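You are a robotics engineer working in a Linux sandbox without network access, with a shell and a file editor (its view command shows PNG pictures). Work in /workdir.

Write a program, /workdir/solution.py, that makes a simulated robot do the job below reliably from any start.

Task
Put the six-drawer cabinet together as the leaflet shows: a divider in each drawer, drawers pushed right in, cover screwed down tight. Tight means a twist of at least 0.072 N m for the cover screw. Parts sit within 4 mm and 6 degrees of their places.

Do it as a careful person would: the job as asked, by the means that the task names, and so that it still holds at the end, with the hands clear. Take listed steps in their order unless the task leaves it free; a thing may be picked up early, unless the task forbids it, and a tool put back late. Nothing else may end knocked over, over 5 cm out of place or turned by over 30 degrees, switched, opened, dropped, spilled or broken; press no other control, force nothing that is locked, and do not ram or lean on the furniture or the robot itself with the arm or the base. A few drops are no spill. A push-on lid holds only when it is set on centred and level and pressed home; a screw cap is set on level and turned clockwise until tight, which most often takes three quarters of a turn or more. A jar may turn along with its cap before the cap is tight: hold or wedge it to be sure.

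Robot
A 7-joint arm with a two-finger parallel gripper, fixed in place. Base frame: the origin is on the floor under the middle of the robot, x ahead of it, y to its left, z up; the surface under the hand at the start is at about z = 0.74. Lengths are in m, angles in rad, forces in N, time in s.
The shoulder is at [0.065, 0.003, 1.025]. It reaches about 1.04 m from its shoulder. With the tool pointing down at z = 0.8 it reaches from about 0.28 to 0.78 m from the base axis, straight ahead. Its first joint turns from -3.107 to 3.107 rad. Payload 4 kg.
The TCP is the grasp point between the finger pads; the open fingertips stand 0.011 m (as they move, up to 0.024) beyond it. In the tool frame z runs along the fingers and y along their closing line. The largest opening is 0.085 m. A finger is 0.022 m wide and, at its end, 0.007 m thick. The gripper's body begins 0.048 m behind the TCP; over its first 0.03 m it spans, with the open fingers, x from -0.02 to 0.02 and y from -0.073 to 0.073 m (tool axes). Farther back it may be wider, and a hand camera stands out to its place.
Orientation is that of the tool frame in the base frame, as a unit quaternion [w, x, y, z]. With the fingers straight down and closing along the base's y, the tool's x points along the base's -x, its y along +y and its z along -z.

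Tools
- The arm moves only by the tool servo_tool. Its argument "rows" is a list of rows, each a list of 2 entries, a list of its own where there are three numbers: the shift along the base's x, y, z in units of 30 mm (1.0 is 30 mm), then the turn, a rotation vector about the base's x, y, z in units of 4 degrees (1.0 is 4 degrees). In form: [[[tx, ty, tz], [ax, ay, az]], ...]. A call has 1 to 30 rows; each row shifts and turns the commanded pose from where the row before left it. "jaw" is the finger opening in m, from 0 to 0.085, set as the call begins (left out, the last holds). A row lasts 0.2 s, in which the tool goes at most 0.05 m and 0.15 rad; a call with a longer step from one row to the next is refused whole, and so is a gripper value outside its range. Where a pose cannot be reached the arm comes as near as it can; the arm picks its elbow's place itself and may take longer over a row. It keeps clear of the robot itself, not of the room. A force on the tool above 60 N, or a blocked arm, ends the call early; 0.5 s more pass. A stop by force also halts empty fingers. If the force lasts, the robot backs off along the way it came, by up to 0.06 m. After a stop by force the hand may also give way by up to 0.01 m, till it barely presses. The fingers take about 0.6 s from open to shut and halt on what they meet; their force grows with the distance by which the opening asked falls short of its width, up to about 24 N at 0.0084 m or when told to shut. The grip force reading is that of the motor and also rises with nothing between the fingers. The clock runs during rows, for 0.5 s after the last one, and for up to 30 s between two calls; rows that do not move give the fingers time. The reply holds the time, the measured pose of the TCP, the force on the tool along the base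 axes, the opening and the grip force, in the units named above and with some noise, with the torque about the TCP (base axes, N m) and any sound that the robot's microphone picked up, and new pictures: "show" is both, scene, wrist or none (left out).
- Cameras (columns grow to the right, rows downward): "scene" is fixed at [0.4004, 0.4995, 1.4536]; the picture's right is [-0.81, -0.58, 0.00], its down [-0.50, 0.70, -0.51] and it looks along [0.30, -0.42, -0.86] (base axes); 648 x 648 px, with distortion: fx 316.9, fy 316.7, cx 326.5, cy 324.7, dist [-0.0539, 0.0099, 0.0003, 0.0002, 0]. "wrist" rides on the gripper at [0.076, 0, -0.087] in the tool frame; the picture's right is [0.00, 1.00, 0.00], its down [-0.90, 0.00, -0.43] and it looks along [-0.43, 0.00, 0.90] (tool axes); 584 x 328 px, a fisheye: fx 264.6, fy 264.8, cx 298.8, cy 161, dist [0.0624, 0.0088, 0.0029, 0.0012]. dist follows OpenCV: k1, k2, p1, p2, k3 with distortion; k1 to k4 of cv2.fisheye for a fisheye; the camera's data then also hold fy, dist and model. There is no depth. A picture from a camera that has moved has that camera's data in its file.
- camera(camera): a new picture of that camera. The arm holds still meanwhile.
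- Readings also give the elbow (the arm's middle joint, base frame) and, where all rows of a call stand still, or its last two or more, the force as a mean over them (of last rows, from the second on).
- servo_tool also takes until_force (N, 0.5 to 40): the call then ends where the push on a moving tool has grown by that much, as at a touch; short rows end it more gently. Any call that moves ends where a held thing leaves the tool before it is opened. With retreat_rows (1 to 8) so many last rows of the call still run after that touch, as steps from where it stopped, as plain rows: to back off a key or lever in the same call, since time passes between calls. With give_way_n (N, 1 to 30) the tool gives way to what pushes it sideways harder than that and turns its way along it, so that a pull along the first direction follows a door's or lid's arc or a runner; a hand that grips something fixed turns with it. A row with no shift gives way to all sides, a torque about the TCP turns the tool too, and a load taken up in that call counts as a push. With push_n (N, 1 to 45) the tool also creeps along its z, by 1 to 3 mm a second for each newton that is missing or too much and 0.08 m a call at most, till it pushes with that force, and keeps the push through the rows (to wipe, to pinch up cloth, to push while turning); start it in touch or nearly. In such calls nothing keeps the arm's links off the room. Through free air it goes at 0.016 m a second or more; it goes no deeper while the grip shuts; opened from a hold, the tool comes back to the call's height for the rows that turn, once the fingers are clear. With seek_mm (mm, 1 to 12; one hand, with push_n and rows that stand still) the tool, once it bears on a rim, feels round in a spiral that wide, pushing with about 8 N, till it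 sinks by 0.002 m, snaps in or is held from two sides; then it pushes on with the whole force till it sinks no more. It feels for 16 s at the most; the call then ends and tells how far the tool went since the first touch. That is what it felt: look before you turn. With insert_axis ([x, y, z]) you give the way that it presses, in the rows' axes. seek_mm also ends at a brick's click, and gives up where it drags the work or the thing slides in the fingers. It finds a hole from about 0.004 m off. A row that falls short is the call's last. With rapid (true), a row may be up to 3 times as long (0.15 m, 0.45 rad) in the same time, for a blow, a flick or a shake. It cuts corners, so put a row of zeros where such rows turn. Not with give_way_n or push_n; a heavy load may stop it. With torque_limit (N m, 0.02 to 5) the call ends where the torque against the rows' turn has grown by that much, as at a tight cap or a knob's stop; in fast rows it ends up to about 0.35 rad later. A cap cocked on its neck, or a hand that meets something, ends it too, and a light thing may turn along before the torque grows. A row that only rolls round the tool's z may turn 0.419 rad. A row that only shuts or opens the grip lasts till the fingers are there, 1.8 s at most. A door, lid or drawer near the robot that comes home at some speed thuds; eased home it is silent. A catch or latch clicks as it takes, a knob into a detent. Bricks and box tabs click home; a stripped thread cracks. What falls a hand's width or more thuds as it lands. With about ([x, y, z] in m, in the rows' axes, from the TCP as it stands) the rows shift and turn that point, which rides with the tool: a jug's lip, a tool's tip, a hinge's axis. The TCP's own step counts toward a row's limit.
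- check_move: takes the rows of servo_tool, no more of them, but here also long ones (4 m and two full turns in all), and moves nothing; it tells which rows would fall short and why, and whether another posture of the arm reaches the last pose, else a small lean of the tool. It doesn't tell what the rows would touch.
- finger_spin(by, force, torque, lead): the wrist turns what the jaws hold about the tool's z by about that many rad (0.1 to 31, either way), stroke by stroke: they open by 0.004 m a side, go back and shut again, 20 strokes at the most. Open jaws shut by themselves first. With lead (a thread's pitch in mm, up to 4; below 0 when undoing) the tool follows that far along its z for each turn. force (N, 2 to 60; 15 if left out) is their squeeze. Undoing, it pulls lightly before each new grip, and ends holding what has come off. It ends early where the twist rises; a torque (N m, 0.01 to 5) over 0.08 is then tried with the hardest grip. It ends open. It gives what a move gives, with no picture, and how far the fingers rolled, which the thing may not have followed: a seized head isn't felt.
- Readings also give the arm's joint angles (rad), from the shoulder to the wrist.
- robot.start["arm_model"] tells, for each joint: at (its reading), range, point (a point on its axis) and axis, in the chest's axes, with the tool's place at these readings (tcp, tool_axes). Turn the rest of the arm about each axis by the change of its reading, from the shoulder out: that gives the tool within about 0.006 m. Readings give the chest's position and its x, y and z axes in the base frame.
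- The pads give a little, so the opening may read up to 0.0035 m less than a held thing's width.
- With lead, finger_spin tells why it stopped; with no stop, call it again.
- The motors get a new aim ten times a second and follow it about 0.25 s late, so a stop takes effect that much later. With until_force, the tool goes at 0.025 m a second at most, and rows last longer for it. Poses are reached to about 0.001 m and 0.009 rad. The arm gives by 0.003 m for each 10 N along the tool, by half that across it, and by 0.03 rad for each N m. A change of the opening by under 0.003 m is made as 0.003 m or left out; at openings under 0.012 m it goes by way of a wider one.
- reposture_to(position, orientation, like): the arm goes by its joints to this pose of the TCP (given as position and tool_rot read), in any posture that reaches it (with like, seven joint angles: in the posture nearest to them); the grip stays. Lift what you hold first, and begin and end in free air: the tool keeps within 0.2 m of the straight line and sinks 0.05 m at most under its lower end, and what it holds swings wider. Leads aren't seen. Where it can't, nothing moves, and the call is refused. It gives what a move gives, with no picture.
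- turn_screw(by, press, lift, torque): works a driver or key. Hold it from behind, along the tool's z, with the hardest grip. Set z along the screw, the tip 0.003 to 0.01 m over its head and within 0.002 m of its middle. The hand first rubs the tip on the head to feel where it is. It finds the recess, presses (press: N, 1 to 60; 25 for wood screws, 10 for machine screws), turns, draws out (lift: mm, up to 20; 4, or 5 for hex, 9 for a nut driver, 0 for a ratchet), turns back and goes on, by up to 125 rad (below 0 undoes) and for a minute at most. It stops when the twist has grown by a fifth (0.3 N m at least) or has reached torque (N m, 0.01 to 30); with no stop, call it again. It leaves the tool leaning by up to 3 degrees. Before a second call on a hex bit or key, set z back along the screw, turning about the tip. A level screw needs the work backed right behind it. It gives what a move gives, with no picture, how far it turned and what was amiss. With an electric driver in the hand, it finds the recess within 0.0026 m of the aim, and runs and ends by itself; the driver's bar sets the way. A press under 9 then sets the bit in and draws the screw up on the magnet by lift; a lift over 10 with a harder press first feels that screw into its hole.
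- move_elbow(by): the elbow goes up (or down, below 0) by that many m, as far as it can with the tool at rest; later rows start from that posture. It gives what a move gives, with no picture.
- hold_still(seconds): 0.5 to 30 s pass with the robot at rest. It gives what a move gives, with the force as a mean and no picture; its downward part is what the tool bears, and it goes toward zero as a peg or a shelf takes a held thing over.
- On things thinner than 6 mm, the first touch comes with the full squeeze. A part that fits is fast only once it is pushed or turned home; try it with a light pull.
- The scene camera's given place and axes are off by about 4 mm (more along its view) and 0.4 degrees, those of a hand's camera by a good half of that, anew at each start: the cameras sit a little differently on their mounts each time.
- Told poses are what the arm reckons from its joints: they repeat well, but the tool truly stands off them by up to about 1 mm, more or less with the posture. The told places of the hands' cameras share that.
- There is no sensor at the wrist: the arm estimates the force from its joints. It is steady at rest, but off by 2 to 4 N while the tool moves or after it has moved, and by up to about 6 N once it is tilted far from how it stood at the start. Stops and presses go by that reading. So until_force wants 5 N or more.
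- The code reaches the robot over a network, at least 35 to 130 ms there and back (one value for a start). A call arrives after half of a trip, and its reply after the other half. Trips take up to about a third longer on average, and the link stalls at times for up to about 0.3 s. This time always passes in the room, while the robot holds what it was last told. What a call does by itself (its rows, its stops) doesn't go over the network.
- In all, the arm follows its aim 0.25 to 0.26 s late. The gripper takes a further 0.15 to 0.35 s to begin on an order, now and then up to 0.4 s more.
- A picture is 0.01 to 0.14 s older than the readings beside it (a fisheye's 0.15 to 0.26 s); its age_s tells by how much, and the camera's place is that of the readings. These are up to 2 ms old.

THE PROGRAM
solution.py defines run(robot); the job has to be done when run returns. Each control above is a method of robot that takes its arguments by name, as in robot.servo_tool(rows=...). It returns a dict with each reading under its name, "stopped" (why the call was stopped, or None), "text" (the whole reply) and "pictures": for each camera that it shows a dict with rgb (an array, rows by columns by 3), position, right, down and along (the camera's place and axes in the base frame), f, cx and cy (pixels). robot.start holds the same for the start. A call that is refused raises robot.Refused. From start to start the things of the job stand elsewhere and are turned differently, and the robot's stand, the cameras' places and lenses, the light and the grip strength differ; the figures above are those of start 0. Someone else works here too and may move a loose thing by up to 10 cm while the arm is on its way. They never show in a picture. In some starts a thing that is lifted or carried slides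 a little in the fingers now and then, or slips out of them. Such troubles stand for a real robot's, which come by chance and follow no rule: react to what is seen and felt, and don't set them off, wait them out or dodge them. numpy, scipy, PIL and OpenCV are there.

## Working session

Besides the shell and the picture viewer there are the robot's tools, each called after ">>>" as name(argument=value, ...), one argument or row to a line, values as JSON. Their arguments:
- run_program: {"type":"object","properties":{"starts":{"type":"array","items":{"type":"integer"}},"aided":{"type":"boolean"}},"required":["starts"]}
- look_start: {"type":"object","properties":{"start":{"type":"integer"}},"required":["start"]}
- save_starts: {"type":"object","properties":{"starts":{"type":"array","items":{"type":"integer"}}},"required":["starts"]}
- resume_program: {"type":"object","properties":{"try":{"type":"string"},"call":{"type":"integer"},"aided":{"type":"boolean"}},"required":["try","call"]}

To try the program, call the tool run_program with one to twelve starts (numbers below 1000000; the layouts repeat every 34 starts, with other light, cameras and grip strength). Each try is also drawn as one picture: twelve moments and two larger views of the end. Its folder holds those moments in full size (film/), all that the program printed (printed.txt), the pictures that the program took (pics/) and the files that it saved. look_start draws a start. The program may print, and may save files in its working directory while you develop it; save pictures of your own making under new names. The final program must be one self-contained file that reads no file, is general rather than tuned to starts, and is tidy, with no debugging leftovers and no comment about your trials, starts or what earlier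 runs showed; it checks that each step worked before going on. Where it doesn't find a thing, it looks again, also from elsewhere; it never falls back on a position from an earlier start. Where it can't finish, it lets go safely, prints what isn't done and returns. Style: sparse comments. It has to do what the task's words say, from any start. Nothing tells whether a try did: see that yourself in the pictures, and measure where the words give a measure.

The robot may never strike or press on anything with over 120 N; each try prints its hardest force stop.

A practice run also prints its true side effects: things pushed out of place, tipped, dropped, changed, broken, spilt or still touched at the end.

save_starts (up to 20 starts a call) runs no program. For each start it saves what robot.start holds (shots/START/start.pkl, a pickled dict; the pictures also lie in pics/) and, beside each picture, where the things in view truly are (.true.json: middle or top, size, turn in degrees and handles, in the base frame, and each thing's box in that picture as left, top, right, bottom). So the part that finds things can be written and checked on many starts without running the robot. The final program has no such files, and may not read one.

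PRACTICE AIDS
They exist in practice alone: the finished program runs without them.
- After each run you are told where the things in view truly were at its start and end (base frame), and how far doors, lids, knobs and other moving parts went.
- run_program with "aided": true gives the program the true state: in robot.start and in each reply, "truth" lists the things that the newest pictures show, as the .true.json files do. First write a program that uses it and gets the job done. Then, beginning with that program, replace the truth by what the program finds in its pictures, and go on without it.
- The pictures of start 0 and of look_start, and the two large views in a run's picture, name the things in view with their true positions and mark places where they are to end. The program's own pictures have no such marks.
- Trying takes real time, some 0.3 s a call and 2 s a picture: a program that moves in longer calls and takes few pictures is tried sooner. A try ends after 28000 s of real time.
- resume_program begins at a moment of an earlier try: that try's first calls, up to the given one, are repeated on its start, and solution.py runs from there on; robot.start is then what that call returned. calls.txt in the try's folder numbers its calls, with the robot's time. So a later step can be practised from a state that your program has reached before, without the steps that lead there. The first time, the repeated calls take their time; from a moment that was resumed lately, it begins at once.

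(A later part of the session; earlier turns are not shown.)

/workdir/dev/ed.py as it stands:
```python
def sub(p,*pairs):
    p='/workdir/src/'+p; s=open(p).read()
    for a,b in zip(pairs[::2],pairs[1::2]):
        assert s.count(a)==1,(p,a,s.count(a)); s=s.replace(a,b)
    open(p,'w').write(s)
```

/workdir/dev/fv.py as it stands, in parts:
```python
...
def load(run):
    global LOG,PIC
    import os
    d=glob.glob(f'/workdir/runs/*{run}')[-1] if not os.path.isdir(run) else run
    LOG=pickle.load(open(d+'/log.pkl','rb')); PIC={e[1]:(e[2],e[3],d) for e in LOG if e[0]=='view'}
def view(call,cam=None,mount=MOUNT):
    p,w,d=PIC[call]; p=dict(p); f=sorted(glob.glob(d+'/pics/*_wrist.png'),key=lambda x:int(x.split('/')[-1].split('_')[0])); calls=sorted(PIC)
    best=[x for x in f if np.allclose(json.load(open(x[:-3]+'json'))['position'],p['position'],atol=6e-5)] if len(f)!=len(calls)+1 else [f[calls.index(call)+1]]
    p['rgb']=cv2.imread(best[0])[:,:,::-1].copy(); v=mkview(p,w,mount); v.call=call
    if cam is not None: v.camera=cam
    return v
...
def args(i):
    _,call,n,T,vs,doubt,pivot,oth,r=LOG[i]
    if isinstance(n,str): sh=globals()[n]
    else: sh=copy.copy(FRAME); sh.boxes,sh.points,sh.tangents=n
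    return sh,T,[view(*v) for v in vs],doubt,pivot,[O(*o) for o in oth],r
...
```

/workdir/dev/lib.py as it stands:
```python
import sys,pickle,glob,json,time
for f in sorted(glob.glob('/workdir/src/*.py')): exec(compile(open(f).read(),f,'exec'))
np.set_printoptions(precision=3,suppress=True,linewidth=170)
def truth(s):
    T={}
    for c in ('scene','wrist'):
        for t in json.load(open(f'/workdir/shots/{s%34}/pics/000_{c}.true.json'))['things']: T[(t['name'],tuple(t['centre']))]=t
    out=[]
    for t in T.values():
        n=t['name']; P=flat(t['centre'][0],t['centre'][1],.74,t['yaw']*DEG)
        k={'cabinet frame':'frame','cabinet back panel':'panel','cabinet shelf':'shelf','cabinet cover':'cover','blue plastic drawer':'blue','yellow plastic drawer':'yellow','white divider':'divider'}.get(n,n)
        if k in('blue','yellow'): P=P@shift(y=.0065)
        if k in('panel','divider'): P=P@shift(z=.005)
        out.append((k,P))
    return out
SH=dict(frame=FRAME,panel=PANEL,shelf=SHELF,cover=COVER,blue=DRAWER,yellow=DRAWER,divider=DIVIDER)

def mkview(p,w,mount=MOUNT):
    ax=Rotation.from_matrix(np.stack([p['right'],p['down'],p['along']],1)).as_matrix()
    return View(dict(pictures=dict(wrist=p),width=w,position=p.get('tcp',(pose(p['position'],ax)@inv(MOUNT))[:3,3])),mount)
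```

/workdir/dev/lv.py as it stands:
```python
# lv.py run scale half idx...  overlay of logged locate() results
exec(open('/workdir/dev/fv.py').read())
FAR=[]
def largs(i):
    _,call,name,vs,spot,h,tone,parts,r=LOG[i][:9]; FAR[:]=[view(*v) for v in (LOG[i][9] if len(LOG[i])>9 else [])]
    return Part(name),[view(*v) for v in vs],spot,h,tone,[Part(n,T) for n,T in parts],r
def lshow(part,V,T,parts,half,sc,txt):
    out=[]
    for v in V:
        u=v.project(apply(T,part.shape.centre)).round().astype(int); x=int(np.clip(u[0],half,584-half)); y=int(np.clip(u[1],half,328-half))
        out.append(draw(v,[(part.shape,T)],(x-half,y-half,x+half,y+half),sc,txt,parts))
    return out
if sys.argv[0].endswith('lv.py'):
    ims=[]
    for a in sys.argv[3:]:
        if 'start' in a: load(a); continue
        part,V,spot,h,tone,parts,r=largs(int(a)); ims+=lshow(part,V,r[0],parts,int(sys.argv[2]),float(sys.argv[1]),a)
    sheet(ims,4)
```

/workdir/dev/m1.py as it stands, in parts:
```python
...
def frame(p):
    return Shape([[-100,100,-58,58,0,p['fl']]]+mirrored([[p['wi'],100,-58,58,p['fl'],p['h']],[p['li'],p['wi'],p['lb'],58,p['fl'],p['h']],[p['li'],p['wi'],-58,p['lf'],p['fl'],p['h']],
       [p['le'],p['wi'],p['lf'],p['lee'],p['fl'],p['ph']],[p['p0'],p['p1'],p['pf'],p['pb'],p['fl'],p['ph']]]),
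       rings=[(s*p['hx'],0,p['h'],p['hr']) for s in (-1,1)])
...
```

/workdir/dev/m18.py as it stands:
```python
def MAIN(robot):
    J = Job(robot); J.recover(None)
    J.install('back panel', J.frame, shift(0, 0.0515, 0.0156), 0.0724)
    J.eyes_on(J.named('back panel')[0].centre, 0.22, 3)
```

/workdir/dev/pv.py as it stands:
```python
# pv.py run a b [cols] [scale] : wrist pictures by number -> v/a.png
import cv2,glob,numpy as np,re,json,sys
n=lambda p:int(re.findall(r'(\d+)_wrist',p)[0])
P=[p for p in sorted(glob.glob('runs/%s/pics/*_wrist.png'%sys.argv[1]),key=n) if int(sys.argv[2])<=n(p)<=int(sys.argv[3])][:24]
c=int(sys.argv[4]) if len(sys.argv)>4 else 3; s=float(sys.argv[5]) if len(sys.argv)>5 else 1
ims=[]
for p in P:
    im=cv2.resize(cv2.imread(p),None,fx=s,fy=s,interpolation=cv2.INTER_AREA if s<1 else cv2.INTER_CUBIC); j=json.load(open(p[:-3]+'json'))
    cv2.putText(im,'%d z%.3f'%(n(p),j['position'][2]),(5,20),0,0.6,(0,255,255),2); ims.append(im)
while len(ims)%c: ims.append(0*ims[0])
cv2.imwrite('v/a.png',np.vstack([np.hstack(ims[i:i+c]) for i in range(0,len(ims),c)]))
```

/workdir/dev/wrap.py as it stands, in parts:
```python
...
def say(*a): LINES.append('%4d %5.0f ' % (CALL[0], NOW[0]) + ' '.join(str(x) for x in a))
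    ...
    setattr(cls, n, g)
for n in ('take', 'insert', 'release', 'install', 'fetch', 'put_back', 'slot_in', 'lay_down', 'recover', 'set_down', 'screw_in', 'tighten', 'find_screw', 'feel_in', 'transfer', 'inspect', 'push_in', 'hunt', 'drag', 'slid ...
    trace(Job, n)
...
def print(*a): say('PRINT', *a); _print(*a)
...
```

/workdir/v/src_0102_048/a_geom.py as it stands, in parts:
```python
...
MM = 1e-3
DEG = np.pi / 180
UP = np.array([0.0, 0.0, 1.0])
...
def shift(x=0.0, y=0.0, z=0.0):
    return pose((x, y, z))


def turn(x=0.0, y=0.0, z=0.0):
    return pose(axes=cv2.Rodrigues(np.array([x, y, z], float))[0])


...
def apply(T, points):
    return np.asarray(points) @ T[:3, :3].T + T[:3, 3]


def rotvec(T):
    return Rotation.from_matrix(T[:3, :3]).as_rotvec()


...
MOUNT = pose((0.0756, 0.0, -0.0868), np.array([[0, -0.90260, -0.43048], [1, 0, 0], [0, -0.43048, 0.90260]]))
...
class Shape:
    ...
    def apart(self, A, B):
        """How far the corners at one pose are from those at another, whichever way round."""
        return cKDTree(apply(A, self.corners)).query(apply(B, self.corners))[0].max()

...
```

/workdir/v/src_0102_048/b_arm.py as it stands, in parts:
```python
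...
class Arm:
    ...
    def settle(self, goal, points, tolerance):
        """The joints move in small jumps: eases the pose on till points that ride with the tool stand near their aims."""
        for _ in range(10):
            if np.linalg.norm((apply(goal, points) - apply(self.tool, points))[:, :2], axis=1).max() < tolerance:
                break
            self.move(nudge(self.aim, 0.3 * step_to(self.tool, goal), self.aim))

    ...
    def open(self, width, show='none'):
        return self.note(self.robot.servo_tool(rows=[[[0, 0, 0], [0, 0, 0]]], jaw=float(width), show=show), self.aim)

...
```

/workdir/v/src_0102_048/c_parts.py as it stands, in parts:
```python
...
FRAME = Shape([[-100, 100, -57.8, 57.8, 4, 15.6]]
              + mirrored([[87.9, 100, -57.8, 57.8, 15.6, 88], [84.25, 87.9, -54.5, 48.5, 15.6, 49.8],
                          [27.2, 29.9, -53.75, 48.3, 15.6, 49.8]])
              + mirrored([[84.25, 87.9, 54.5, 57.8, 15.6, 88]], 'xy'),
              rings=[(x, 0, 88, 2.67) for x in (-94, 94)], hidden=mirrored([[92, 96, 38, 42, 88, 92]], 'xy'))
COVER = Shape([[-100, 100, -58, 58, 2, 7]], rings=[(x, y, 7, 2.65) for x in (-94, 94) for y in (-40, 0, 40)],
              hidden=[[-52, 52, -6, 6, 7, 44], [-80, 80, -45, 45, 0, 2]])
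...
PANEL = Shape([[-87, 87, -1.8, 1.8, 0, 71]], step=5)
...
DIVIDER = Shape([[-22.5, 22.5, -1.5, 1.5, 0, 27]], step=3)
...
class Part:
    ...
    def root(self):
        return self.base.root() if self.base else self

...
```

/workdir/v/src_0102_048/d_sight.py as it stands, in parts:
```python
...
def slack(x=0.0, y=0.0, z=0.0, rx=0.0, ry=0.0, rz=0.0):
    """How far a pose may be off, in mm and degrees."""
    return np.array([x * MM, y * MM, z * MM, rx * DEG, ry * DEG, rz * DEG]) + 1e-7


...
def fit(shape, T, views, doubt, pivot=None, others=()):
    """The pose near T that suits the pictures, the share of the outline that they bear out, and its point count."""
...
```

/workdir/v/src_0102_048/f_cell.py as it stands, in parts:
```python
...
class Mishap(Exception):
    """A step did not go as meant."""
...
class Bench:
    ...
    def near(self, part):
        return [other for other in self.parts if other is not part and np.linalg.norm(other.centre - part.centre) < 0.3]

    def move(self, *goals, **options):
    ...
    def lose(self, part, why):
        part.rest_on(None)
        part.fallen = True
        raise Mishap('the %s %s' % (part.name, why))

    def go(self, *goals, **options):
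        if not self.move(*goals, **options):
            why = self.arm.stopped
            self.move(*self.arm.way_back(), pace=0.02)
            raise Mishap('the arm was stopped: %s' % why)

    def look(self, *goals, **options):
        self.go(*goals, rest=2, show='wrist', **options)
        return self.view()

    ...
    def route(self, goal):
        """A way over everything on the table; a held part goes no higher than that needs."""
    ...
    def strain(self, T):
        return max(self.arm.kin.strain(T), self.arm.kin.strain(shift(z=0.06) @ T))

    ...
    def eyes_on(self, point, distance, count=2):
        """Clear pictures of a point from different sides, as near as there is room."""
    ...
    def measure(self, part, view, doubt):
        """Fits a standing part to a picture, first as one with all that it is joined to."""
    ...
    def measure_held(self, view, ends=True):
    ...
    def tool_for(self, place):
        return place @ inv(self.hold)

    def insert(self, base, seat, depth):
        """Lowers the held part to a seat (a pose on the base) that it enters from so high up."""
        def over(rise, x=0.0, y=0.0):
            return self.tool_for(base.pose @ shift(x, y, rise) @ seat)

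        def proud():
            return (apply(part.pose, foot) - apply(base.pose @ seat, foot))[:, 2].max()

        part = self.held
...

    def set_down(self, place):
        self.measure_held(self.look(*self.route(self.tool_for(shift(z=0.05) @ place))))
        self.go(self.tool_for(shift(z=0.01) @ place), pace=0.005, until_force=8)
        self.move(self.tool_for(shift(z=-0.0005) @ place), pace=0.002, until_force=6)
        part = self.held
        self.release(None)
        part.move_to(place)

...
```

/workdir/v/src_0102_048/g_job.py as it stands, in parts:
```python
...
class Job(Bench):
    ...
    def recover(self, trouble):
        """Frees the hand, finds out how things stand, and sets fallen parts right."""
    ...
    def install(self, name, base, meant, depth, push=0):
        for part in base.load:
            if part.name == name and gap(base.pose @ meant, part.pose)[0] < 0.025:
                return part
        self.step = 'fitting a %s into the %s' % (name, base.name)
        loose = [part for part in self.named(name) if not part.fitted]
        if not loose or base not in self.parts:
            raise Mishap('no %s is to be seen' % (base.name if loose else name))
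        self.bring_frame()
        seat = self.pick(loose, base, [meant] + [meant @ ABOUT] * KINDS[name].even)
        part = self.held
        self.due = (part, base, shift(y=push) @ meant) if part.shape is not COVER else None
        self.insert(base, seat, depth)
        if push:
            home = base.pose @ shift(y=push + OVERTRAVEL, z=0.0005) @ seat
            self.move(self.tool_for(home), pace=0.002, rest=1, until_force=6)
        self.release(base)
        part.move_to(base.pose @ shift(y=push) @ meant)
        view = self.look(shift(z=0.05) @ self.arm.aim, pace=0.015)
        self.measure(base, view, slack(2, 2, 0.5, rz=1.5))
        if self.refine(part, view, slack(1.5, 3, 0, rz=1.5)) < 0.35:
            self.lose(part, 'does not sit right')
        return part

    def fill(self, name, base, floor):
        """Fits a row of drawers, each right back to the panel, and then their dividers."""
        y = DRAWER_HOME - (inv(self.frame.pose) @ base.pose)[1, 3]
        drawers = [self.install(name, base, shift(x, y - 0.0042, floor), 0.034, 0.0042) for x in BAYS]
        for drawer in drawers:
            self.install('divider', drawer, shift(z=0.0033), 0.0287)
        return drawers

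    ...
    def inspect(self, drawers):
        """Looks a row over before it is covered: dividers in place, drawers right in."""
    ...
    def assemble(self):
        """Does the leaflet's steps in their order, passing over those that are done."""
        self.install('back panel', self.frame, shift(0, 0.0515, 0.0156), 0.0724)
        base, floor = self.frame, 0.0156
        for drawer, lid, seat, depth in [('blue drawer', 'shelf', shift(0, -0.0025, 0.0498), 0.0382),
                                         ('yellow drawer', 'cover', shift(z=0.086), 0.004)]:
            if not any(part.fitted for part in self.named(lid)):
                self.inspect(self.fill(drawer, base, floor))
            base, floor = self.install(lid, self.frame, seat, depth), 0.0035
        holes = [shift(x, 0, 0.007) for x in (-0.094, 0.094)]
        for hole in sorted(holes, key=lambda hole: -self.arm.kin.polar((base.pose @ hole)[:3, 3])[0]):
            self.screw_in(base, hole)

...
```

>>> run_program(
  starts=[35],
  aided=true,
)

```text
start 35: the program ran to its end; ended at 142 s after 45 calls; force stops 0; side effects: none; picture: runs/050_start35/film.png
truly, at the start (base frame, m): cabinet frame middle [0.571, -0.048, 0.786], turned 87.0 degrees; cabinet back panel middle [0.5, -0.283, 0.78], turned -92.0 degrees; cabinet shelf middle [0.632, -0.304, 0.758], turned -58.0 degrees; blue plastic drawer middle [0.42, 0.225, 0.756], turned -84.0 degrees; white divider middle [0.378, 0.138, 0.758], turned -92.0 degrees; blue plastic drawer middle [0.418, 0.411, 0.756], turned -57.0 degrees; white divider middle [0.412, 0.137, 0.758], turned -92.0 degrees; blue plastic drawer middle [0.572, 0.297, 0.756], turned -96.0 degrees; white divider middle [0.446, 0.136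, 0.758], turned -92.0 degrees; yellow plastic drawer middle [0.403, 0.301, 0.756], turned -92.0 degrees; white divider middle [0.48, 0.135, 0.758], turned -92.0 degrees; yellow plastic drawer middle [0.569, 0.218, 0.756], turned -90.0 degrees; white divider middle [0.514, 0.134, 0.758], turned -92.0 degrees; yellow plastic drawer middle [0.597, 0.446, 0.756], turned 100.0 degrees; white divider middle [0.548, 0.133, 0.758], turned -92.0 degrees; cabinet cover middle [0.377, -0.164, 0.762], turned -107.0 degrees
truly, at the end (base frame, m): cabinet frame middle [0.571, -0.048, 0.786], turned 87.0 degrees; cabinet back panel middle [0.519, -0.046, 0.791], turned -93.0 degrees; cabinet shelf middle [0.632, -0.304, 0.758], turned -58.0 degrees; blue plastic drawer middle [0.42, 0.225, 0.756], turned -84.0 degrees; white divider middle [0.378, 0.138, 0.758], turned -92.0 degrees; blue plastic drawer middle [0.418, 0.411, 0.756], turned -57.0 degrees; white divider middle [0.412, 0.137, 0.758], turned -92.0 degrees; blue plastic drawer middle [0.572, 0.297, 0.756], turned -96.0 degrees; white divider middle [0.446, 0.136, 0.758], turned -92.0 degrees; yellow plastic drawer middle [0.403, 0.301, 0.756], turned -92.0 degrees; white divider middle [0.48, 0.135, 0.758], turned -92.0 degrees; yellow plastic drawer middle [0.569, 0.218, 0.756], turned -90.0 degrees; white divider middle [0.514, 0.134, 0.758], turned -92.0 degrees; yellow plastic drawer middle [0.597, 0.446, 0.756], turned 100.0 degrees; white divider middle [0.548, 0.133, 0.758], turned -92.0 degrees; cabinet cover middle [0.377, -0.164, 0.762], turned -107.0 degrees
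```

```bash
cd /workdir; sed -n '/take back/,$p' runs/050_start35/log.txt | grep -v "w50.0" | cut -c1-135 | head -50; cat dev/fv.py | head -50; cat dev/off.py; cat runs/049_start35/pics/046_wrist.json | tr -d ' \n' | cut -c1-600
```

```text
  15    58 take back panel w4 c0.00 None
  17    74    mv err (0.4 -0.0 -0.4 | 0.1 0.0 -0.0) z159.8 F [-0.5, -0.6, 0.1] w50.4 q0.2 -1.7
  18    78    mv err (0.1 -0.6 -0.4 | -0.0 0.2 -0.1) z149.0 F [-1.3, -0.9, 0.6] w50.4 q-0.0 -0.9
  20    87    mv err (0.7 -0.3 -0.1 | -0.1 0.2 -0.2) z149.3 F [0.5, -0.3, -0.3] w49.9 q-0.3 0.8
  20    87    fit 58 whole4 (-0.6 -0.9 -0.2 | 0.0 -0.0 0.2) 0.56/329
  20    87    fit 59 STAND (0.3 -0.3 -0.0 | 0.0 -0.0 0.1) 0.47/201
  20    87    fit 60 PANEL (0.5 -1.0 0.0 | -0.4 -0.0 -0.3) 0.63/375
  22    95    mv err (0.8 -0.5 0.1 | -0.1 -0.1 -0.2) z131.5 F [0.0, -1.3, -0.3] w18.0 q0.0 -0.9
  22    95    fit 66 whole4 (0.7 0.1 -0.0 | 0.0 0.0 -0.1) 0.58/277
  22    95    fit 67 STAND (0.6 -0.1 -0.0 | 0.0 0.0 0.0) 0.66/215
  22    95    fit 68 PANEL (-0.8 0.7 -0.0 | -0.0 -0.0 -0.1) 0.74/59
  23    97    mv err (0.6 -0.3 -0.1 | -0.1 -0.1 -0.0) z106.4 F [-0.4, -1.9, -0.5] w18.0 q0.0 -1.0
  24    99    mv err (-0.0 -0.5 -0.2 | -0.1 -0.1 -0.0) z76.3 F [-0.7, -0.9, 0.1] w18.0 q0.0 -1.0
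  25   100    fit 76 PANEL (-0.0 0.3 -0.0 | -0.2 0.0 -0.1) 0.79/59
  26   102    mv err (-0.0 -0.6 0.5 | -0.1 0.1 -0.0) z112.0 F [-1.7, 0.2, -1.4] w4.0 q0.1 -1.0
  26   102 insert frame  
  27   105    mv err (-0.1 -0.5 -0.3 | -0.0 -0.1 0.1) z194.4 F [-1.6, -1.2, -0.2] w4.0 q0.0 -1.5
  27   105    fit 82 PANEL (-0.0 -0.2 -0.0 | 0.1 0.0 0.2) 0.76/59
  27   105    end -0.4
  27   105    fit 83 FRAME (0.4 0.0 0.5 | 0.0 -0.0 -0.1) 0.81/645
  28   108    mv err (0.5 -0.6 0.2 | -0.0 -0.2 -0.0) z165.3 F [-0.8, -0.5, -1.0] w4.0 q0.0 -1.5
  28   108    fit 87 PANEL (-0.0 0.1 0.0 | 0.1 -0.0 0.0) 0.72/59
  28   108    end 0.3
  28   108    fit 88 FRAME (-0.1 -0.2 0.4 | 0.0 -0.0 0.0) 0.86/576
  29   109    mv err (0.5 0.1 0.1 | -0.0 -0.3 -0.1) z163.1 F [-0.2, -0.7, -0.4] w4.0 q0.0 -1.5
  35   114    settle 1.13 -> 0.27 in 6
  36   115    mv err (0.2 0.2 -0.1 | -0.0 -0.2 -0.1) z154.6 F [0.2, -1.8, -0.2] w4.0 q0.0 -1.5
  37   116    fit 108 PANEL (-0.0 -0.0 -0.0 | 0.1 0.0 0.0) 0.73/59
  37   116    end 0.5
  38   120    mv err (-0.1 0.2 -0.2 | -0.0 -0.4 -0.1) z88.4 F [-0.9, -1.1, -1.2] w4.0 q0.0 -1.5
  39   121    fit 114 PANEL (0.0 -0.2 0.0 | 0.2 -0.0 0.3) 0.66/48
  39   121 release frame
  41   124    mv err (-0.4 -0.1 -0.0 | 0.1 -0.2 0.2) z138.6 F [-0.5, -1.2, -0.3] w16.1 q0.0 -1.4
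  41   124    fit 120 whole16 (-0.5 0.0 0.0 | 0.0 -0.0 -0.0) 0.78/756
  41   124    fit 121 FRAME (0.0 -0.1 0.0 | -0.0 -0.0 -0.0) 0.77/630
  41   124    fit 122 PANEL (0.2 0.3 -0.0 | -0.0 0.0 0.0) 0.87/126
  41   124   =>  back panel (0.2 51.8 15.6 | -0.0 0.0 0.0)
  42   129    mv err (-0.6 0.6 -0.4 | -0.2 0.0 0.3) z160.5 F [-1.3, -1.0, 1.4] w49.9 q-0.1 -1.0
  43   133    mv err (0.1 -0.4 0.0 | 0.0 0.1 -0.2) z171.7 F [-0.6, -1.5, -0.7] w49.9 q0.0 -1.9
  45   142    mv err (0.8 0.1 -0.2 | -0.1 0.1 -0.0) z160.7 F [0.6, 0.0, -0.3] w49.9 q-0.5 0.6
  45   142 cpu 19 MB 301
# fv.py run scale cols box(x0,y0,x1,y1|auto|full) idx...   overlay logged fits (cN = plain picture of call N)
exec(open('/workdir/dev/lib.py').read())
def load(run):
    global LOG,PIC
    import os
    d=glob.glob(f'/workdir/runs/*{run}')[-1] if not os.path.isdir(run) else run
    LOG=pickle.load(open(d+'/log.pkl','rb')); PIC={e[1]:(e[2],e[3],d) for e in LOG if e[0]=='view'}
def view(call,cam=None,mount=MOUNT):
    p,w,d=PIC[call]; p=dict(p); f=sorted(glob.glob(d+'/pics/*_wrist.png'),key=lambda x:int(x.split('/')[-1].split('_')[0])); calls=sorted(PIC)
    best=[x for x in f if np.allclose(json.load(open(x[:-3]+'json'))['position'],p['position'],atol=6e-5)] if len(f)!=len(calls)+1 else [f[calls.index(call)+1]]
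    p['rgb']=cv2.imread(best[0])[:,:,::-1].copy(); v=mkview(p,w,mount); v.call=call
    if cam is not None: v.camera=cam
    return v
class O:
    def __init__(s,n,T): s.shape=globals()[n]; s.pose=T
def args(i):
    _,call,n,T,vs,doubt,pivot,oth,r=LOG[i]
    if isinstance(n,str): sh=globals()[n]
    else: sh=copy.copy(FRAME); sh.boxes,sh.points,sh.tangents=n
    return sh,T,[view(*v) for v in vs],doubt,pivot,[O(*o) for o in oth],r
def draw(v,items,box,sc,text='',others=()):
    x0,y0,x1,y1=box; im=v.image[y0:y1,x0:x1,::-1]; im=(im/np.percentile(im,99))**0.7
    im=cv2.resize(np.clip(im*255,0,255).astype(np.uint8),None,fx=sc,fy=sc,interpolation=cv2.INTER_CUBIC)
    for sh,T in items:
        e=Edges(v,sh,T,others,2); e.match(0.7); m=e.weights*np.exp(-np.linalg.norm(e.found-e.pixels,axis=1)**2)
        for u,k in zip(e.pixels,m): cv2.circle(im,tuple(np.round(((u-[x0,y0]+0.5)*sc-0.5)*16).astype(int)),14,(0,255,0) if k>.4 else (0,0,255),-1,cv2.LINE_AA,4)
    cv2.putText(im,text,(5,18),0,0.6,(0,0,255),2); return im
def sheet(ims,cols,out='/workdir/v/a.png'):
    while len(ims)%cols: ims.append(np.zeros_like(ims[0]))
    cv2.imwrite(out,np.vstack([np.hstack(ims[i:i+cols]) for i in range(0,len(ims),cols)]))
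if __name__=='__main__' and sys.argv[0].endswith('fv.py'):
    load(sys.argv[1]); sc=float(sys.argv[2]); box=(0,0,584,328) if sys.argv[4]=='full' else tuple(map(int,sys.argv[4].split(','))); ims=[]
    for a in sys.argv[5:]:
        if a[0]=='c': ims.append(draw(view(int(a[1:])),[],box,sc,a))
        else:
            A=[args(int(i)) for i in a.split('+')]; ims.append(draw(A[0][2][0],[(q[0],q[6][0]) for q in A],box,sc,a,A[0][5] if len(A)==1 else ()))
    sheet(ims,int(sys.argv[3]))
# offline Job from a logged snapshot: J=job(run, call)
exec(open('/workdir/dev/lv.py').read())
_w=open('/workdir/dev/wrap.py').read(); exec(_w[_w.index('def unsnap'):_w.index('_sv2 =')])
class Fake:
    Refused=KeyError
    def __init__(s,n): s.start=pickle.load(open(f'/workdir/shots/{n%34}/start.pkl','rb'))
def scans():
    c=[k for k in sorted(PIC) if PIC[k][1]>0.08 and PIC[k][0]['position'][2]>1.1]; out=[]
    for k in c:
        if out and len(out[-1])<10 and k-out[-1][-1]<4: out[-1].append(k)
        else: out.append([k])
    return [o for o in out if len(o)==10]
def job(run,call):
    load(run); S=[e for e in LOG if e[0]=='snap' and e[1]<=call][-1][2]
    J=unsnap(Fake(int(run.split('start')[1])),S); sc=[o for o in scans() if o[0]<=call][-1]
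    J.plan=Plan([view(c,None,J.mount) for c in sc],J.height,J.tone); J.clutter=J.plan.clutter(J.parts); return J
{"position":[0.5162,-0.1387,0.9422],"right":[-0.9992,0.041,-0.0004],"down":[0.0367,0.8986,0.4373],"along":[0.0183,0.437,-0.8993],"f":264.6,"cx":298.8,"cy":161.0,"fy":264.8,"dist":[0.0624,0.0088,0.0029,0.0012],"model":"fisheye","age_s":0.198}
```

```bash
cd /workdir; python - <<'E'
import cv2,numpy as np
ims=[cv2.resize(cv2.imread('runs/049_start35/film/'+f)[230:380,340:520],None,fx=5,fy=5,interpolation=cv2.INTER_CUBIC) for f in ('02_118s.png','03_164s.png')]
top=np.hstack(ims)
b=[cv2.resize(cv2.imread('runs/049_start35/pics/%03d_wrist.png'%n)[20:220,260:350],(225,500),interpolation=cv2.INTER_CUBIC) for n in (36,38,40,43,46,49,88,90)]
b=np.hstack(b); b=np.clip(255*(b/200.)**0.7,0,255).astype(np.uint8)
cv2.imwrite('v/a.png',np.vstack([top,b]))
E
```

```text
(no output)
```

View /workdir/v/a.png

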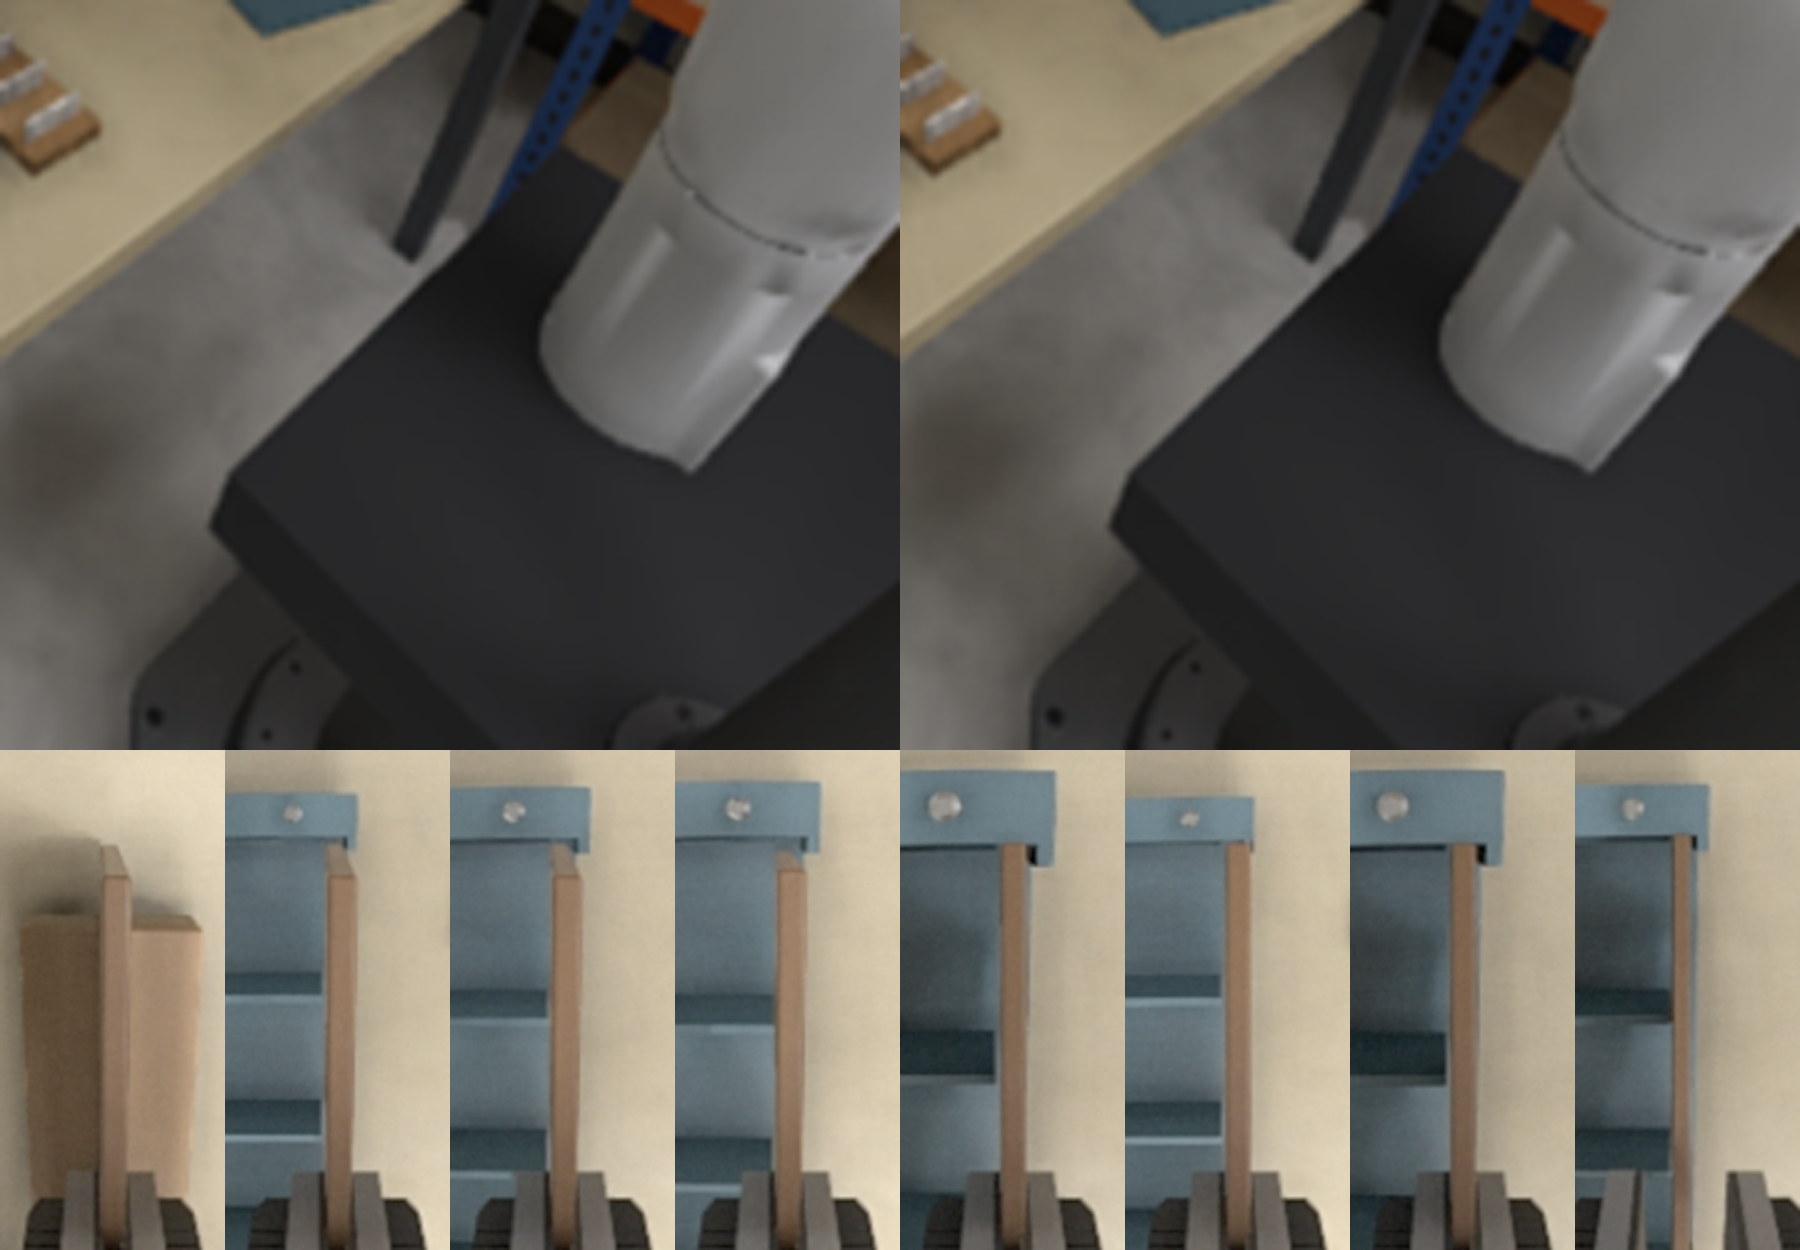

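```bash
cd /workdir
for r in runs/04[4-7]_start* runs/03[6-9]_start*; do [ -f $r/log.txt ] && python - $r <<'E'
import sys,re
L=open(sys.argv[1]+'/log.txt').read().split('\n'); on=0; out=[]
for l in L:
    t=l[11:].strip()
    if t.startswith('take back'): on=1; out.append('|')
    elif t.startswith('take') : on=0
    if on:
        if t.startswith('end'): out.append(t[4:])
        elif t.startswith('touch'): out.append('T'+t.split('z')[-1])
        elif t.startswith('MISHAP'): out.append('!'+t[-22:-8].replace(' ','_'))
        elif t.startswith('=>'): out.append('OK')
if out: print(sys.argv[1][5:],' '.join(out)[:230])
E
done
```

```text
044_start10 | -0.0 0.1 0.5 OK
044_start17 | -1.3 -1.2 -1.5 -1.6 -1.6 -1.6 -1.6 -1.7 T158.7 -1.6 -1.7 -1.7 -1.8 OK
044_start22 | -0.4 -0.4 -0.6 OK
044_start31 | 0.1 0.2 0.5 OK
044_start33 | 0.1 0.1 0.7 OK
044_start55 | -1.0 -1.1 -2.3 !as_slid_in_the T89.6 | -0.8 -0.9 -2.0 T132.1 inf !as_slid_in_the | 0.1 0.3 -0.3 OK
046_start108 | 0.2 -0.0 0.2 OK
046_start109 | -0.1 0.1 0.2 OK
046_start110 | 0.2 -0.2 0.2 OK
046_start111 | 0.4 0.2 1.3 OK
046_start118 | -0.9 -0.9 T158.0 -0.1 -1.0 -1.0 -0.6 OK
046_start121 | -0.9 -0.9 T159.1 -0.9 -1.3 -1.3 T159.2 -1.4 -1.5 -1.5 T158.7 -1.5 -1.5 -1.7 T158.8 -1.5 -1.6 -1.6 T158.1 -1.7 -2.0 -2.0 T157.7 -2.0 !k_panel_does_n | -2.3 !as_slid_in_the T93.0 | -0.9 -1.1 T159.4 -1.5 -1.6 -1.5 T159.0 -1.6 -1.6 
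046_start124 | 0.1 0.3 0.2 OK
046_start126 | 0.0 0.0 1.3 T127.6 inf !as_slid_in_the | -0.1 0.0 -1.3 OK
047_start109 | 0.1 0.1 -0.1 OK
047_start112 | -0.2 0.1 -0.0 OK
047_start113 | -0.7 0.2 0.1 OK
047_start114 | -0.5 0.5 0.4 OK
047_start115 | 0.3 0.3 T158.7 -0.3 -0.1 -0.0 0.3 OK
047_start118 | -0.6 0.3 0.2 OK
047_start121 | 0.2 -0.1 0.4 OK
047_start124 | -0.6 0.2 0.2 OK
036_start15 | !_panel_has_sli | T85.8 | -1.6 -1.9 T158.1 -1.9 -1.6 -1.8 -2.2 !as_slid_in_the | !_panel_has_sli | -0.7 -0.1 -0.3 OK
036_start16 | !_panel_has_sli | | | | | !_cannot_be_set T27.7 !er_the_back_pa | !ack_panel_is_n T27.7 !_panel_cannot_ T27.5 !_panel_cannot_ | | | -0.4 -0.1 T157.6 -0.2 -0.2 -0.0 -0.1 OK
036_start17 | !_panel_has_sli | !_panel_has_sli | | 0.3 0.3 0.5 OK
036_start18 | -0.0 !_panel_has_sli | | 0.1 -0.0 0.1 OK
037_start19 | 0.1 -0.1 0.5 OK
037_start20 | -0.1 -0.1 -0.0 OK
037_start21 | -0.3 -0.2 -0.2 OK
037_start23 | -1.0 -0.8 -1.0 OK
037_start24 | 0.0 -0.1 -0.8 OK
038_start22 | -0.7 -0.5 -1.0 T137.1 inf !as_slid_in_the | -0.7 -0.8 -0.5 OK
038_start25 | -0.2 -0.4 -0.2 T101.0 -0.4 -0.5 -0.1 T100.9 -0.5 -0.4 -0.1 T101.0 -0.7 -0.5 -0.2 T100.7 -1.3 -1.2 0.2 T100.6 -0.5 -0.1 0.1 T100.6 !k_panel_does_n T89.7 T103.0 | -1.1 -1.2 T157.9 -1.1 -1.2 -1.2 T157.6 -1.7 -1.8 -1.6 T157.6 -1.7 -
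038_start26 | -0.1 -0.1 -0.1 OK
038_start27 | -0.0 0.1 0.4 OK
038_start28 | 0.3 0.4 0.8 OK
038_start32 | -0.1 -0.0 0.4 OK
039_start1 | -1.0 -0.9 T158.4 -0.9 -0.9 -0.9 T158.6 -0.9 -1.0 -0.9 T158.3 -1.0 -1.0 -1.1 -1.0 OK
039_start2 | -0.2 -0.1 0.5 OK
039_start29 | -0.0 0.1 -0.0 T95.7 OK
039_start30 | 0.1 0.2 -0.1 OK
039_start31 | 0.2 0.4 0.8 OK
039_start33 | 0.2 0.2 0.7 OK
```

```bash
cd /workdir; cat dev/lib.py | head -30; cat > dev/q58.py <<'E'
exec(open('/workdir/dev/fv.py').read())
R=[]
for run in sys.argv[1:]:
    load(run); seen=0
    for i,e in enumerate(LOG):
        if e[0]=='fit' and isinstance(e[2],str) and e[2]=='DIVIDER' and len(e[4])==2 and seen<6 and e[8][0][2,3]>0.752:
            sh,T,vs,doubt,pv,oth,r=args(i); seen+=1; row=[r[1]]
            for D in (shift(z=-.004),shift(z=-.007),shift(z=-.010),shift(z=-.005)@turn(y=15*DEG)):
                row.append(fit(sh,T@D,vs,doubt,None,oth)[1])
            W,s,_=fit(sh,r[0],vs,slack(1,1,10,0,8,1),None,oth); row+=[s,(W-T)[2,3]*1e3,rotvec(inv(T)@W)[1]/DEG]
            R.append(row)
R=np.array(R); np.set_printoptions(precision=2,suppress=True,linewidth=150); print(len(R)); print(np.percentile(R,[0,10,50,90,100],axis=0))
E
python dev/q58.py 047_start109 047_start112 047_start113 047_start114 047_start115 047_start118 047_start121 046_start108 046_start110 046_start111 046_start126
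```

```text
import sys,pickle,glob,json,time
for f in sorted(glob.glob('/workdir/src/*.py')): exec(compile(open(f).read(),f,'exec'))
np.set_printoptions(precision=3,suppress=True,linewidth=170)
def truth(s):
    T={}
    for c in ('scene','wrist'):
        for t in json.load(open(f'/workdir/shots/{s%34}/pics/000_{c}.true.json'))['things']: T[(t['name'],tuple(t['centre']))]=t
    out=[]
    for t in T.values():
        n=t['name']; P=flat(t['centre'][0],t['centre'][1],.74,t['yaw']*DEG)
        k={'cabinet frame':'frame','cabinet back panel':'panel','cabinet shelf':'shelf','cabinet cover':'cover','blue plastic drawer':'blue','yellow plastic drawer':'yellow','white divider':'divider'}.get(n,n)
        if k in('blue','yellow'): P=P@shift(y=.0065)
        if k in('panel','divider'): P=P@shift(z=.005)
        out.append((k,P))
    return out
SH=dict(frame=FRAME,panel=PANEL,shelf=SHELF,cover=COVER,blue=DRAWER,yellow=DRAWER,divider=DIVIDER)

def mkview(p,w,mount=MOUNT):
    ax=Rotation.from_matrix(np.stack([p['right'],p['down'],p['along']],1)).as_matrix()
    return View(dict(pictures=dict(wrist=p),width=w,position=p.get('tcp',(pose(p['position'],ax)@inv(MOUNT))[:3,3])),mount)
66
[[ 0.51  0.46  0.4   0.32  0.38  0.71 -0.38 -7.51]
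 [ 0.58  0.51  0.46  0.43  0.42  0.78  0.43 -1.08]
 [ 0.73  0.65  0.59  0.53  0.54  0.88  1.44  0.27]
 [ 0.86  0.8   0.77  0.71  0.65  0.93  4.25  1.38]
 [ 0.96  0.9   0.82  0.92  0.75  0.97  6.18  4.97]]
```

```bash
cd /workdir; cat > dev/q59.py <<'E'
exec(open('/workdir/dev/fv.py').read())
import collections
C=collections.Counter()
for d in sorted(glob.glob('runs/04[4-7]_start*')):
    load(d); fin={}
    TR={e[1]:e[2] for e in LOG if e[0]=='truth'}
    for i,e in enumerate(LOG):
        if e[0]=='fit' and isinstance(e[2],str) and e[2]=='DIVIDER' and len(e[4])==2 and e[8][0][2,3]>0.752 and e[1] in TR:
            c=apply(e[8][0],DIVIDER.centre); t=[x for x in TR[e[1]] if 'white divider' in x['name'] and np.linalg.norm(np.array(x['centre'])-c)<.015]
            if t: C[(t[0]['centre'][2],t[0]['tilt'],round(c[2],3))]+=1
print(sorted(C.items()))
load('047_start109')
for i,e in enumerate(LOG):
    if e[0]=='fit' and isinstance(e[2],str) and e[2]=='DIVIDER' and len(e[4])==2 and e[8][0][2,3]>0.752: print(i,[(apply(inv(e[3]),c[:3,3])*1e3).round() for _,c in e[4]],'%.2f/%d'%e[8][1:3])
E
python dev/q59.py
```

```text
[((0.773, 0, np.float64(0.772)), 1), ((0.773, 0, np.float64(0.773)), 11), ((0.773, 0, np.float64(0.774)), 11), ((0.774, 0, np.float64(0.771)), 12), ((0.774, 0, np.float64(0.772)), 59), ((0.774, 0, np.float64(0.773)), 49), ((0.774, 0, np.float64(0.774)), 49), ((0.811, 0, np.float64(0.809)), 11), ((0.811, 0, np.float64(0.81)), 52), ((0.811, 0, np.float64(0.811)), 3), ((0.812, 0, np.float64(0.809)), 1), ((0.812, 0, np.float64(0.81)), 2)]
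476 [array([-102.,  -69.,  151.]), array([ 48., -28., 230.])] 0.96/71
478 [array([-158.,  -68.,  151.]), array([ -8., -26., 230.])] 0.93/95
480 [array([-215.,  -69.,  151.]), array([-66., -26., 230.])] 0.86/104
891 [array([-101.,  -69.,  152.]), array([ 48., -27., 231.])] 0.64/103
893 [array([-159.,  -70.,  152.]), array([-10., -27., 231.])] 0.77/105
895 [array([-216.,  -70.,  152.]), array([-68., -27., 231.])] 0.80/103
```

```bash
cd /workdir; cat > dev/q60.py <<'E'
exec(open('/workdir/dev/fv.py').read())
load('050_start35'); i=[k for k,e in enumerate(LOG) if e[0]=='fit' and isinstance(e[2],str) and e[2]=='PANEL'][-1]
sh,T,vs,doubt,pv,oth,r=args(i); mount=inv(vs[0].tool)@vs[0].camera; T=r[0]
V=[view(c,None,mount) for c in (42,43,45)]
print([(apply(inv(T),v.camera[:3,3])*1e3).round() for v in V])
for n,D in [('ok',np.eye(4)),('z5',shift(z=-.005)),('z10',shift(z=-.01)),('z20',shift(z=-.02)),('z34',shift(z=-.034)),('tilt',shift(z=-.027)@turn(y=24*DEG)),('tilt5',shift(z=-.008)@turn(y=5*DEG))]:
    a=fit(sh,T@D,V,slack(1,1.5,1.5,1,0,.5),None,oth); b=fit(sh,T@D,V,slack(1,1.5,10,1,5,.5),None,oth)
    print(n,'narrow %.2f/%d'%a[1:],'wide %.2f/%d'%b[1:],'apart %.1f'%(sh.apart(b[0],T@D)*1e3))
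def raw(run,n,w=.05):
    p=json.load(open('runs/%s/pics/%03d_wrist.json'%(run,n))); p['rgb']=cv2.imread('runs/%s/pics/%03d_wrist.png'%(run,n))[:,:,::-1].copy(); return mkview(p,w,mount)
F=[o for o in oth if o.shape is FRAME]
V=[raw('049_start35',n,.085) for n in (18,19,21)]
a=fit(sh,T,V,slack(1,1.5,1.5,1,0,.5),None,oth); b=fit(sh,T,V,slack(1,1.5,10,1,5,.5),None,oth); print('missing narrow %.2f/%d'%a[1:],'wide %.2f/%d'%b[1:],sh.apart(b[0],T))
E
python dev/q60.py
```

```text
[array([-116.,  125.,  171.]), array([-26.,  -1., 252.]), array([171.,  -7., 171.])]
ok narrow 0.86/337 wide 0.86/336 apart 0.7
z5 narrow 0.66/243 wide 0.86/337 apart 5.6
z10 narrow 0.44/243 wide 0.83/329 apart 11.0
z20 narrow 0.38/244 wide 0.42/227 apart 14.0
z34 narrow 0.34/268 wide 0.36/269 apart 9.5
tilt narrow 0.32/282 wide 0.31/278 apart 7.2
tilt5 narrow 0.49/246 wide 0.86/336 apart 17.7
missing narrow 0.23/339 wide 0.25/231 0.019314753164491962
```

```bash
cd /workdir; python - <<'E'
s=open('src/f_cell.py').read()
a=s.index("    def insert(self, base, seat, depth):"); b=s.index("    def set_down(self, place):")
s=s[:a]+'''    def approach(self, base, seat, depth, from_afar=True):
        """Brings the held part to just over a seat (a pose on the base) that it enters from so high up, measuring both."""
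        def over(rise):
            return self.tool_for(base.pose @ shift(z=rise) @ seat)

        part = self.held
        clear = max(depth + 0.035, self.height + 0.104 - (base.pose @ seat)[2, 3] if base.root() is self.frame else 0)
        above = over(clear)
        if part.shape is COVER:
            # The cover hides the frame unless it is turned across it.
            above = min((above @ turn(z=side * np.pi / 2) for side in (-1, 1)), key=self.roll)
        view = self.look(*(self.route(above) if from_afar else []), above)
        self.measure_held(view)
        self.measure(base, view, slack(5, 5, 0.5, rz=3))
        view = self.look(over(clear), over(depth + 0.005), pace=0.01, until_force=8)
        self.measure_held(view, part.shape is PANEL)
        if part.shape is not COVER:
            self.measure(base, view, slack(2, 2, 0.5, rz=1.5))

    def insert(self, base, seat, depth):
        """Lowers the held part straight into its seat."""
        def over(rise, x=0.0, y=0.0):
            return self.tool_for(base.pose @ shift(x, y, rise) @ seat)

        def proud():
            self.measure_held(self.look(), False)
            return (apply(part.pose, foot) - apply(base.pose @ seat, foot))[:, 2].max()

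        part = self.held
        foot = part.shape.corners[np.argsort(apply(seat, part.shape.corners)[:, 2])[:4]]
        for attempt, (x, y) in enumerate(np.array([(0, 0), (0, 0), (0, 0.7), (1, 0), (-1, 0), (0, -0.7)]) * MM):
            self.approach(base, seat, depth, not attempt)
            self.go(over(depth + 0.0025, x, y))
            self.arm.settle(over(depth + 0.0025, x, y), apply(self.hold, foot), 0.55 * MM)
            self.move(shift(z=-min(0.0085, depth + 0.004)) @ self.arm.aim, pace=0.002, until_force=6)
            if proud() < depth - 0.0025:
                self.move(over(0.0005, x, y), pace=0.004, until_force=7)
                # A divider may have slid down in the fingers unseen; this deep, it can only stand on the floor.
                if proud() < (0.011 if part.shape is DIVIDER else 0.003):
                    return
            self.go(shift(z=max(0, over(depth + 0.005)[2, 3] - self.arm.aim[2, 3])) @ self.arm.aim, pace=0.008)
        raise Mishap('the %s does not go in' % part.name)

    def hook_in(self, frame, seat, depth):
        """Lowers the panel end by end: one corner enters with room to spare and is led to its wall, the other follows."""
        def over(side, rise, out, back, tilt=0):
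            corner = shift(side * PANEL.high[0], 0, seat[2, 3])
            lean = corner @ turn(y=side * tilt * DEG) @ inv(corner)
            return self.tool_for(frame.pose @ shift(side * out * MM, back * MM, rise) @ lean @ seat)

        self.approach(frame, seat, depth)
        camera = apply(inv(frame.pose) @ self.arm.tool, MOUNT[:3, 3])
        side = min((-1, 1), key=lambda side: self.strain(over(side, depth, 0, 0, 4)) + side * camera[0])
        self.go(over(side, depth + 0.004, -3, -1.5, 4), pace=0.004)
        if self.move(over(side, depth - 0.004, -3, -1.5, 4), pace=0.002, until_force=6):
            self.go(over(side, depth - 0.004, 1.5, -1.5, 4), pace=0.002)
            if self.move(over(side, depth - 0.005, 1.5, -1.5), pace=0.002, until_force=6):
                # Once in, it keeps to the lips behind it, clear of the partitions.
                self.move(over(side, depth - 0.015, 0, 0.5), over(side, 0.0005, 0, 1), pace=0.004, until_force=7)
        if (self.arm.tool - over(side, 0, 0, 0))[2, 3] > 0.016:
            self.go(shift(z=depth + 0.03 + (over(side, 0, 0, 0) - self.arm.aim)[2, 3]) @ self.arm.aim, pace=0.008)
            raise Mishap('the back panel does not go in')

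'''+s[b:]
open('src/f_cell.py','w').write(s)
exec(open('dev/ed.py').read())
sub('g_job.py',"        self.insert(base, seat, depth)\n","        (self.hook_in if part.shape is PANEL else self.insert)(base, seat, depth)\n",
"""        self.install('back panel', self.frame, shift(0, 0.0515, 0.0156), 0.0724)
""","""        panel = self.install('back panel', self.frame, shift(0, 0.0515, 0.0156), 0.0724)
        if self.frame.load == [panel]:
            self.check_panel(panel)
""",
"""    def fill(self, name, base, floor):""",'''    def check_panel(self, panel):
        """Looks at the panel from its sides: from above, one that stands high looks much the same."""
        views = self.eyes_on(panel.centre + 0.03 * UP, 0.22, 3)
        self.measure(self.frame, views[-1], slack(5, 5, 0.5, rz=3))
        T, share, _ = fit(PANEL, panel.pose, views, slack(1, 1.5, 10, 1, 5, 0.5), others=self.near(panel))
        if share < 0.45 or PANEL.apart(T, panel.pose) > 0.004:
            self.lose(panel, 'does not sit right')

    def fill(self, name, base, floor):''')
E
sed -i "s/for n in ('take', 'insert',/for n in ('hook_in', 'check_panel', 'take', 'insert',/" dev/wrap.py
cat > dev/m18.py <<'E'
def MAIN(robot):
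    J = Job(robot); trouble = None
    for _ in range(5):
        try:
            J.recover(trouble)
            panel = J.install('back panel', J.frame, shift(0, 0.0515, 0.0156), 0.0724); J.check_panel(panel); say('RESULT ok'); break
        except Mishap as e: trouble = e
E
V=1 ./build.sh dev dev/m18.py; awk 'length>125' src/*.py
```

```text
2339 solution.py
```

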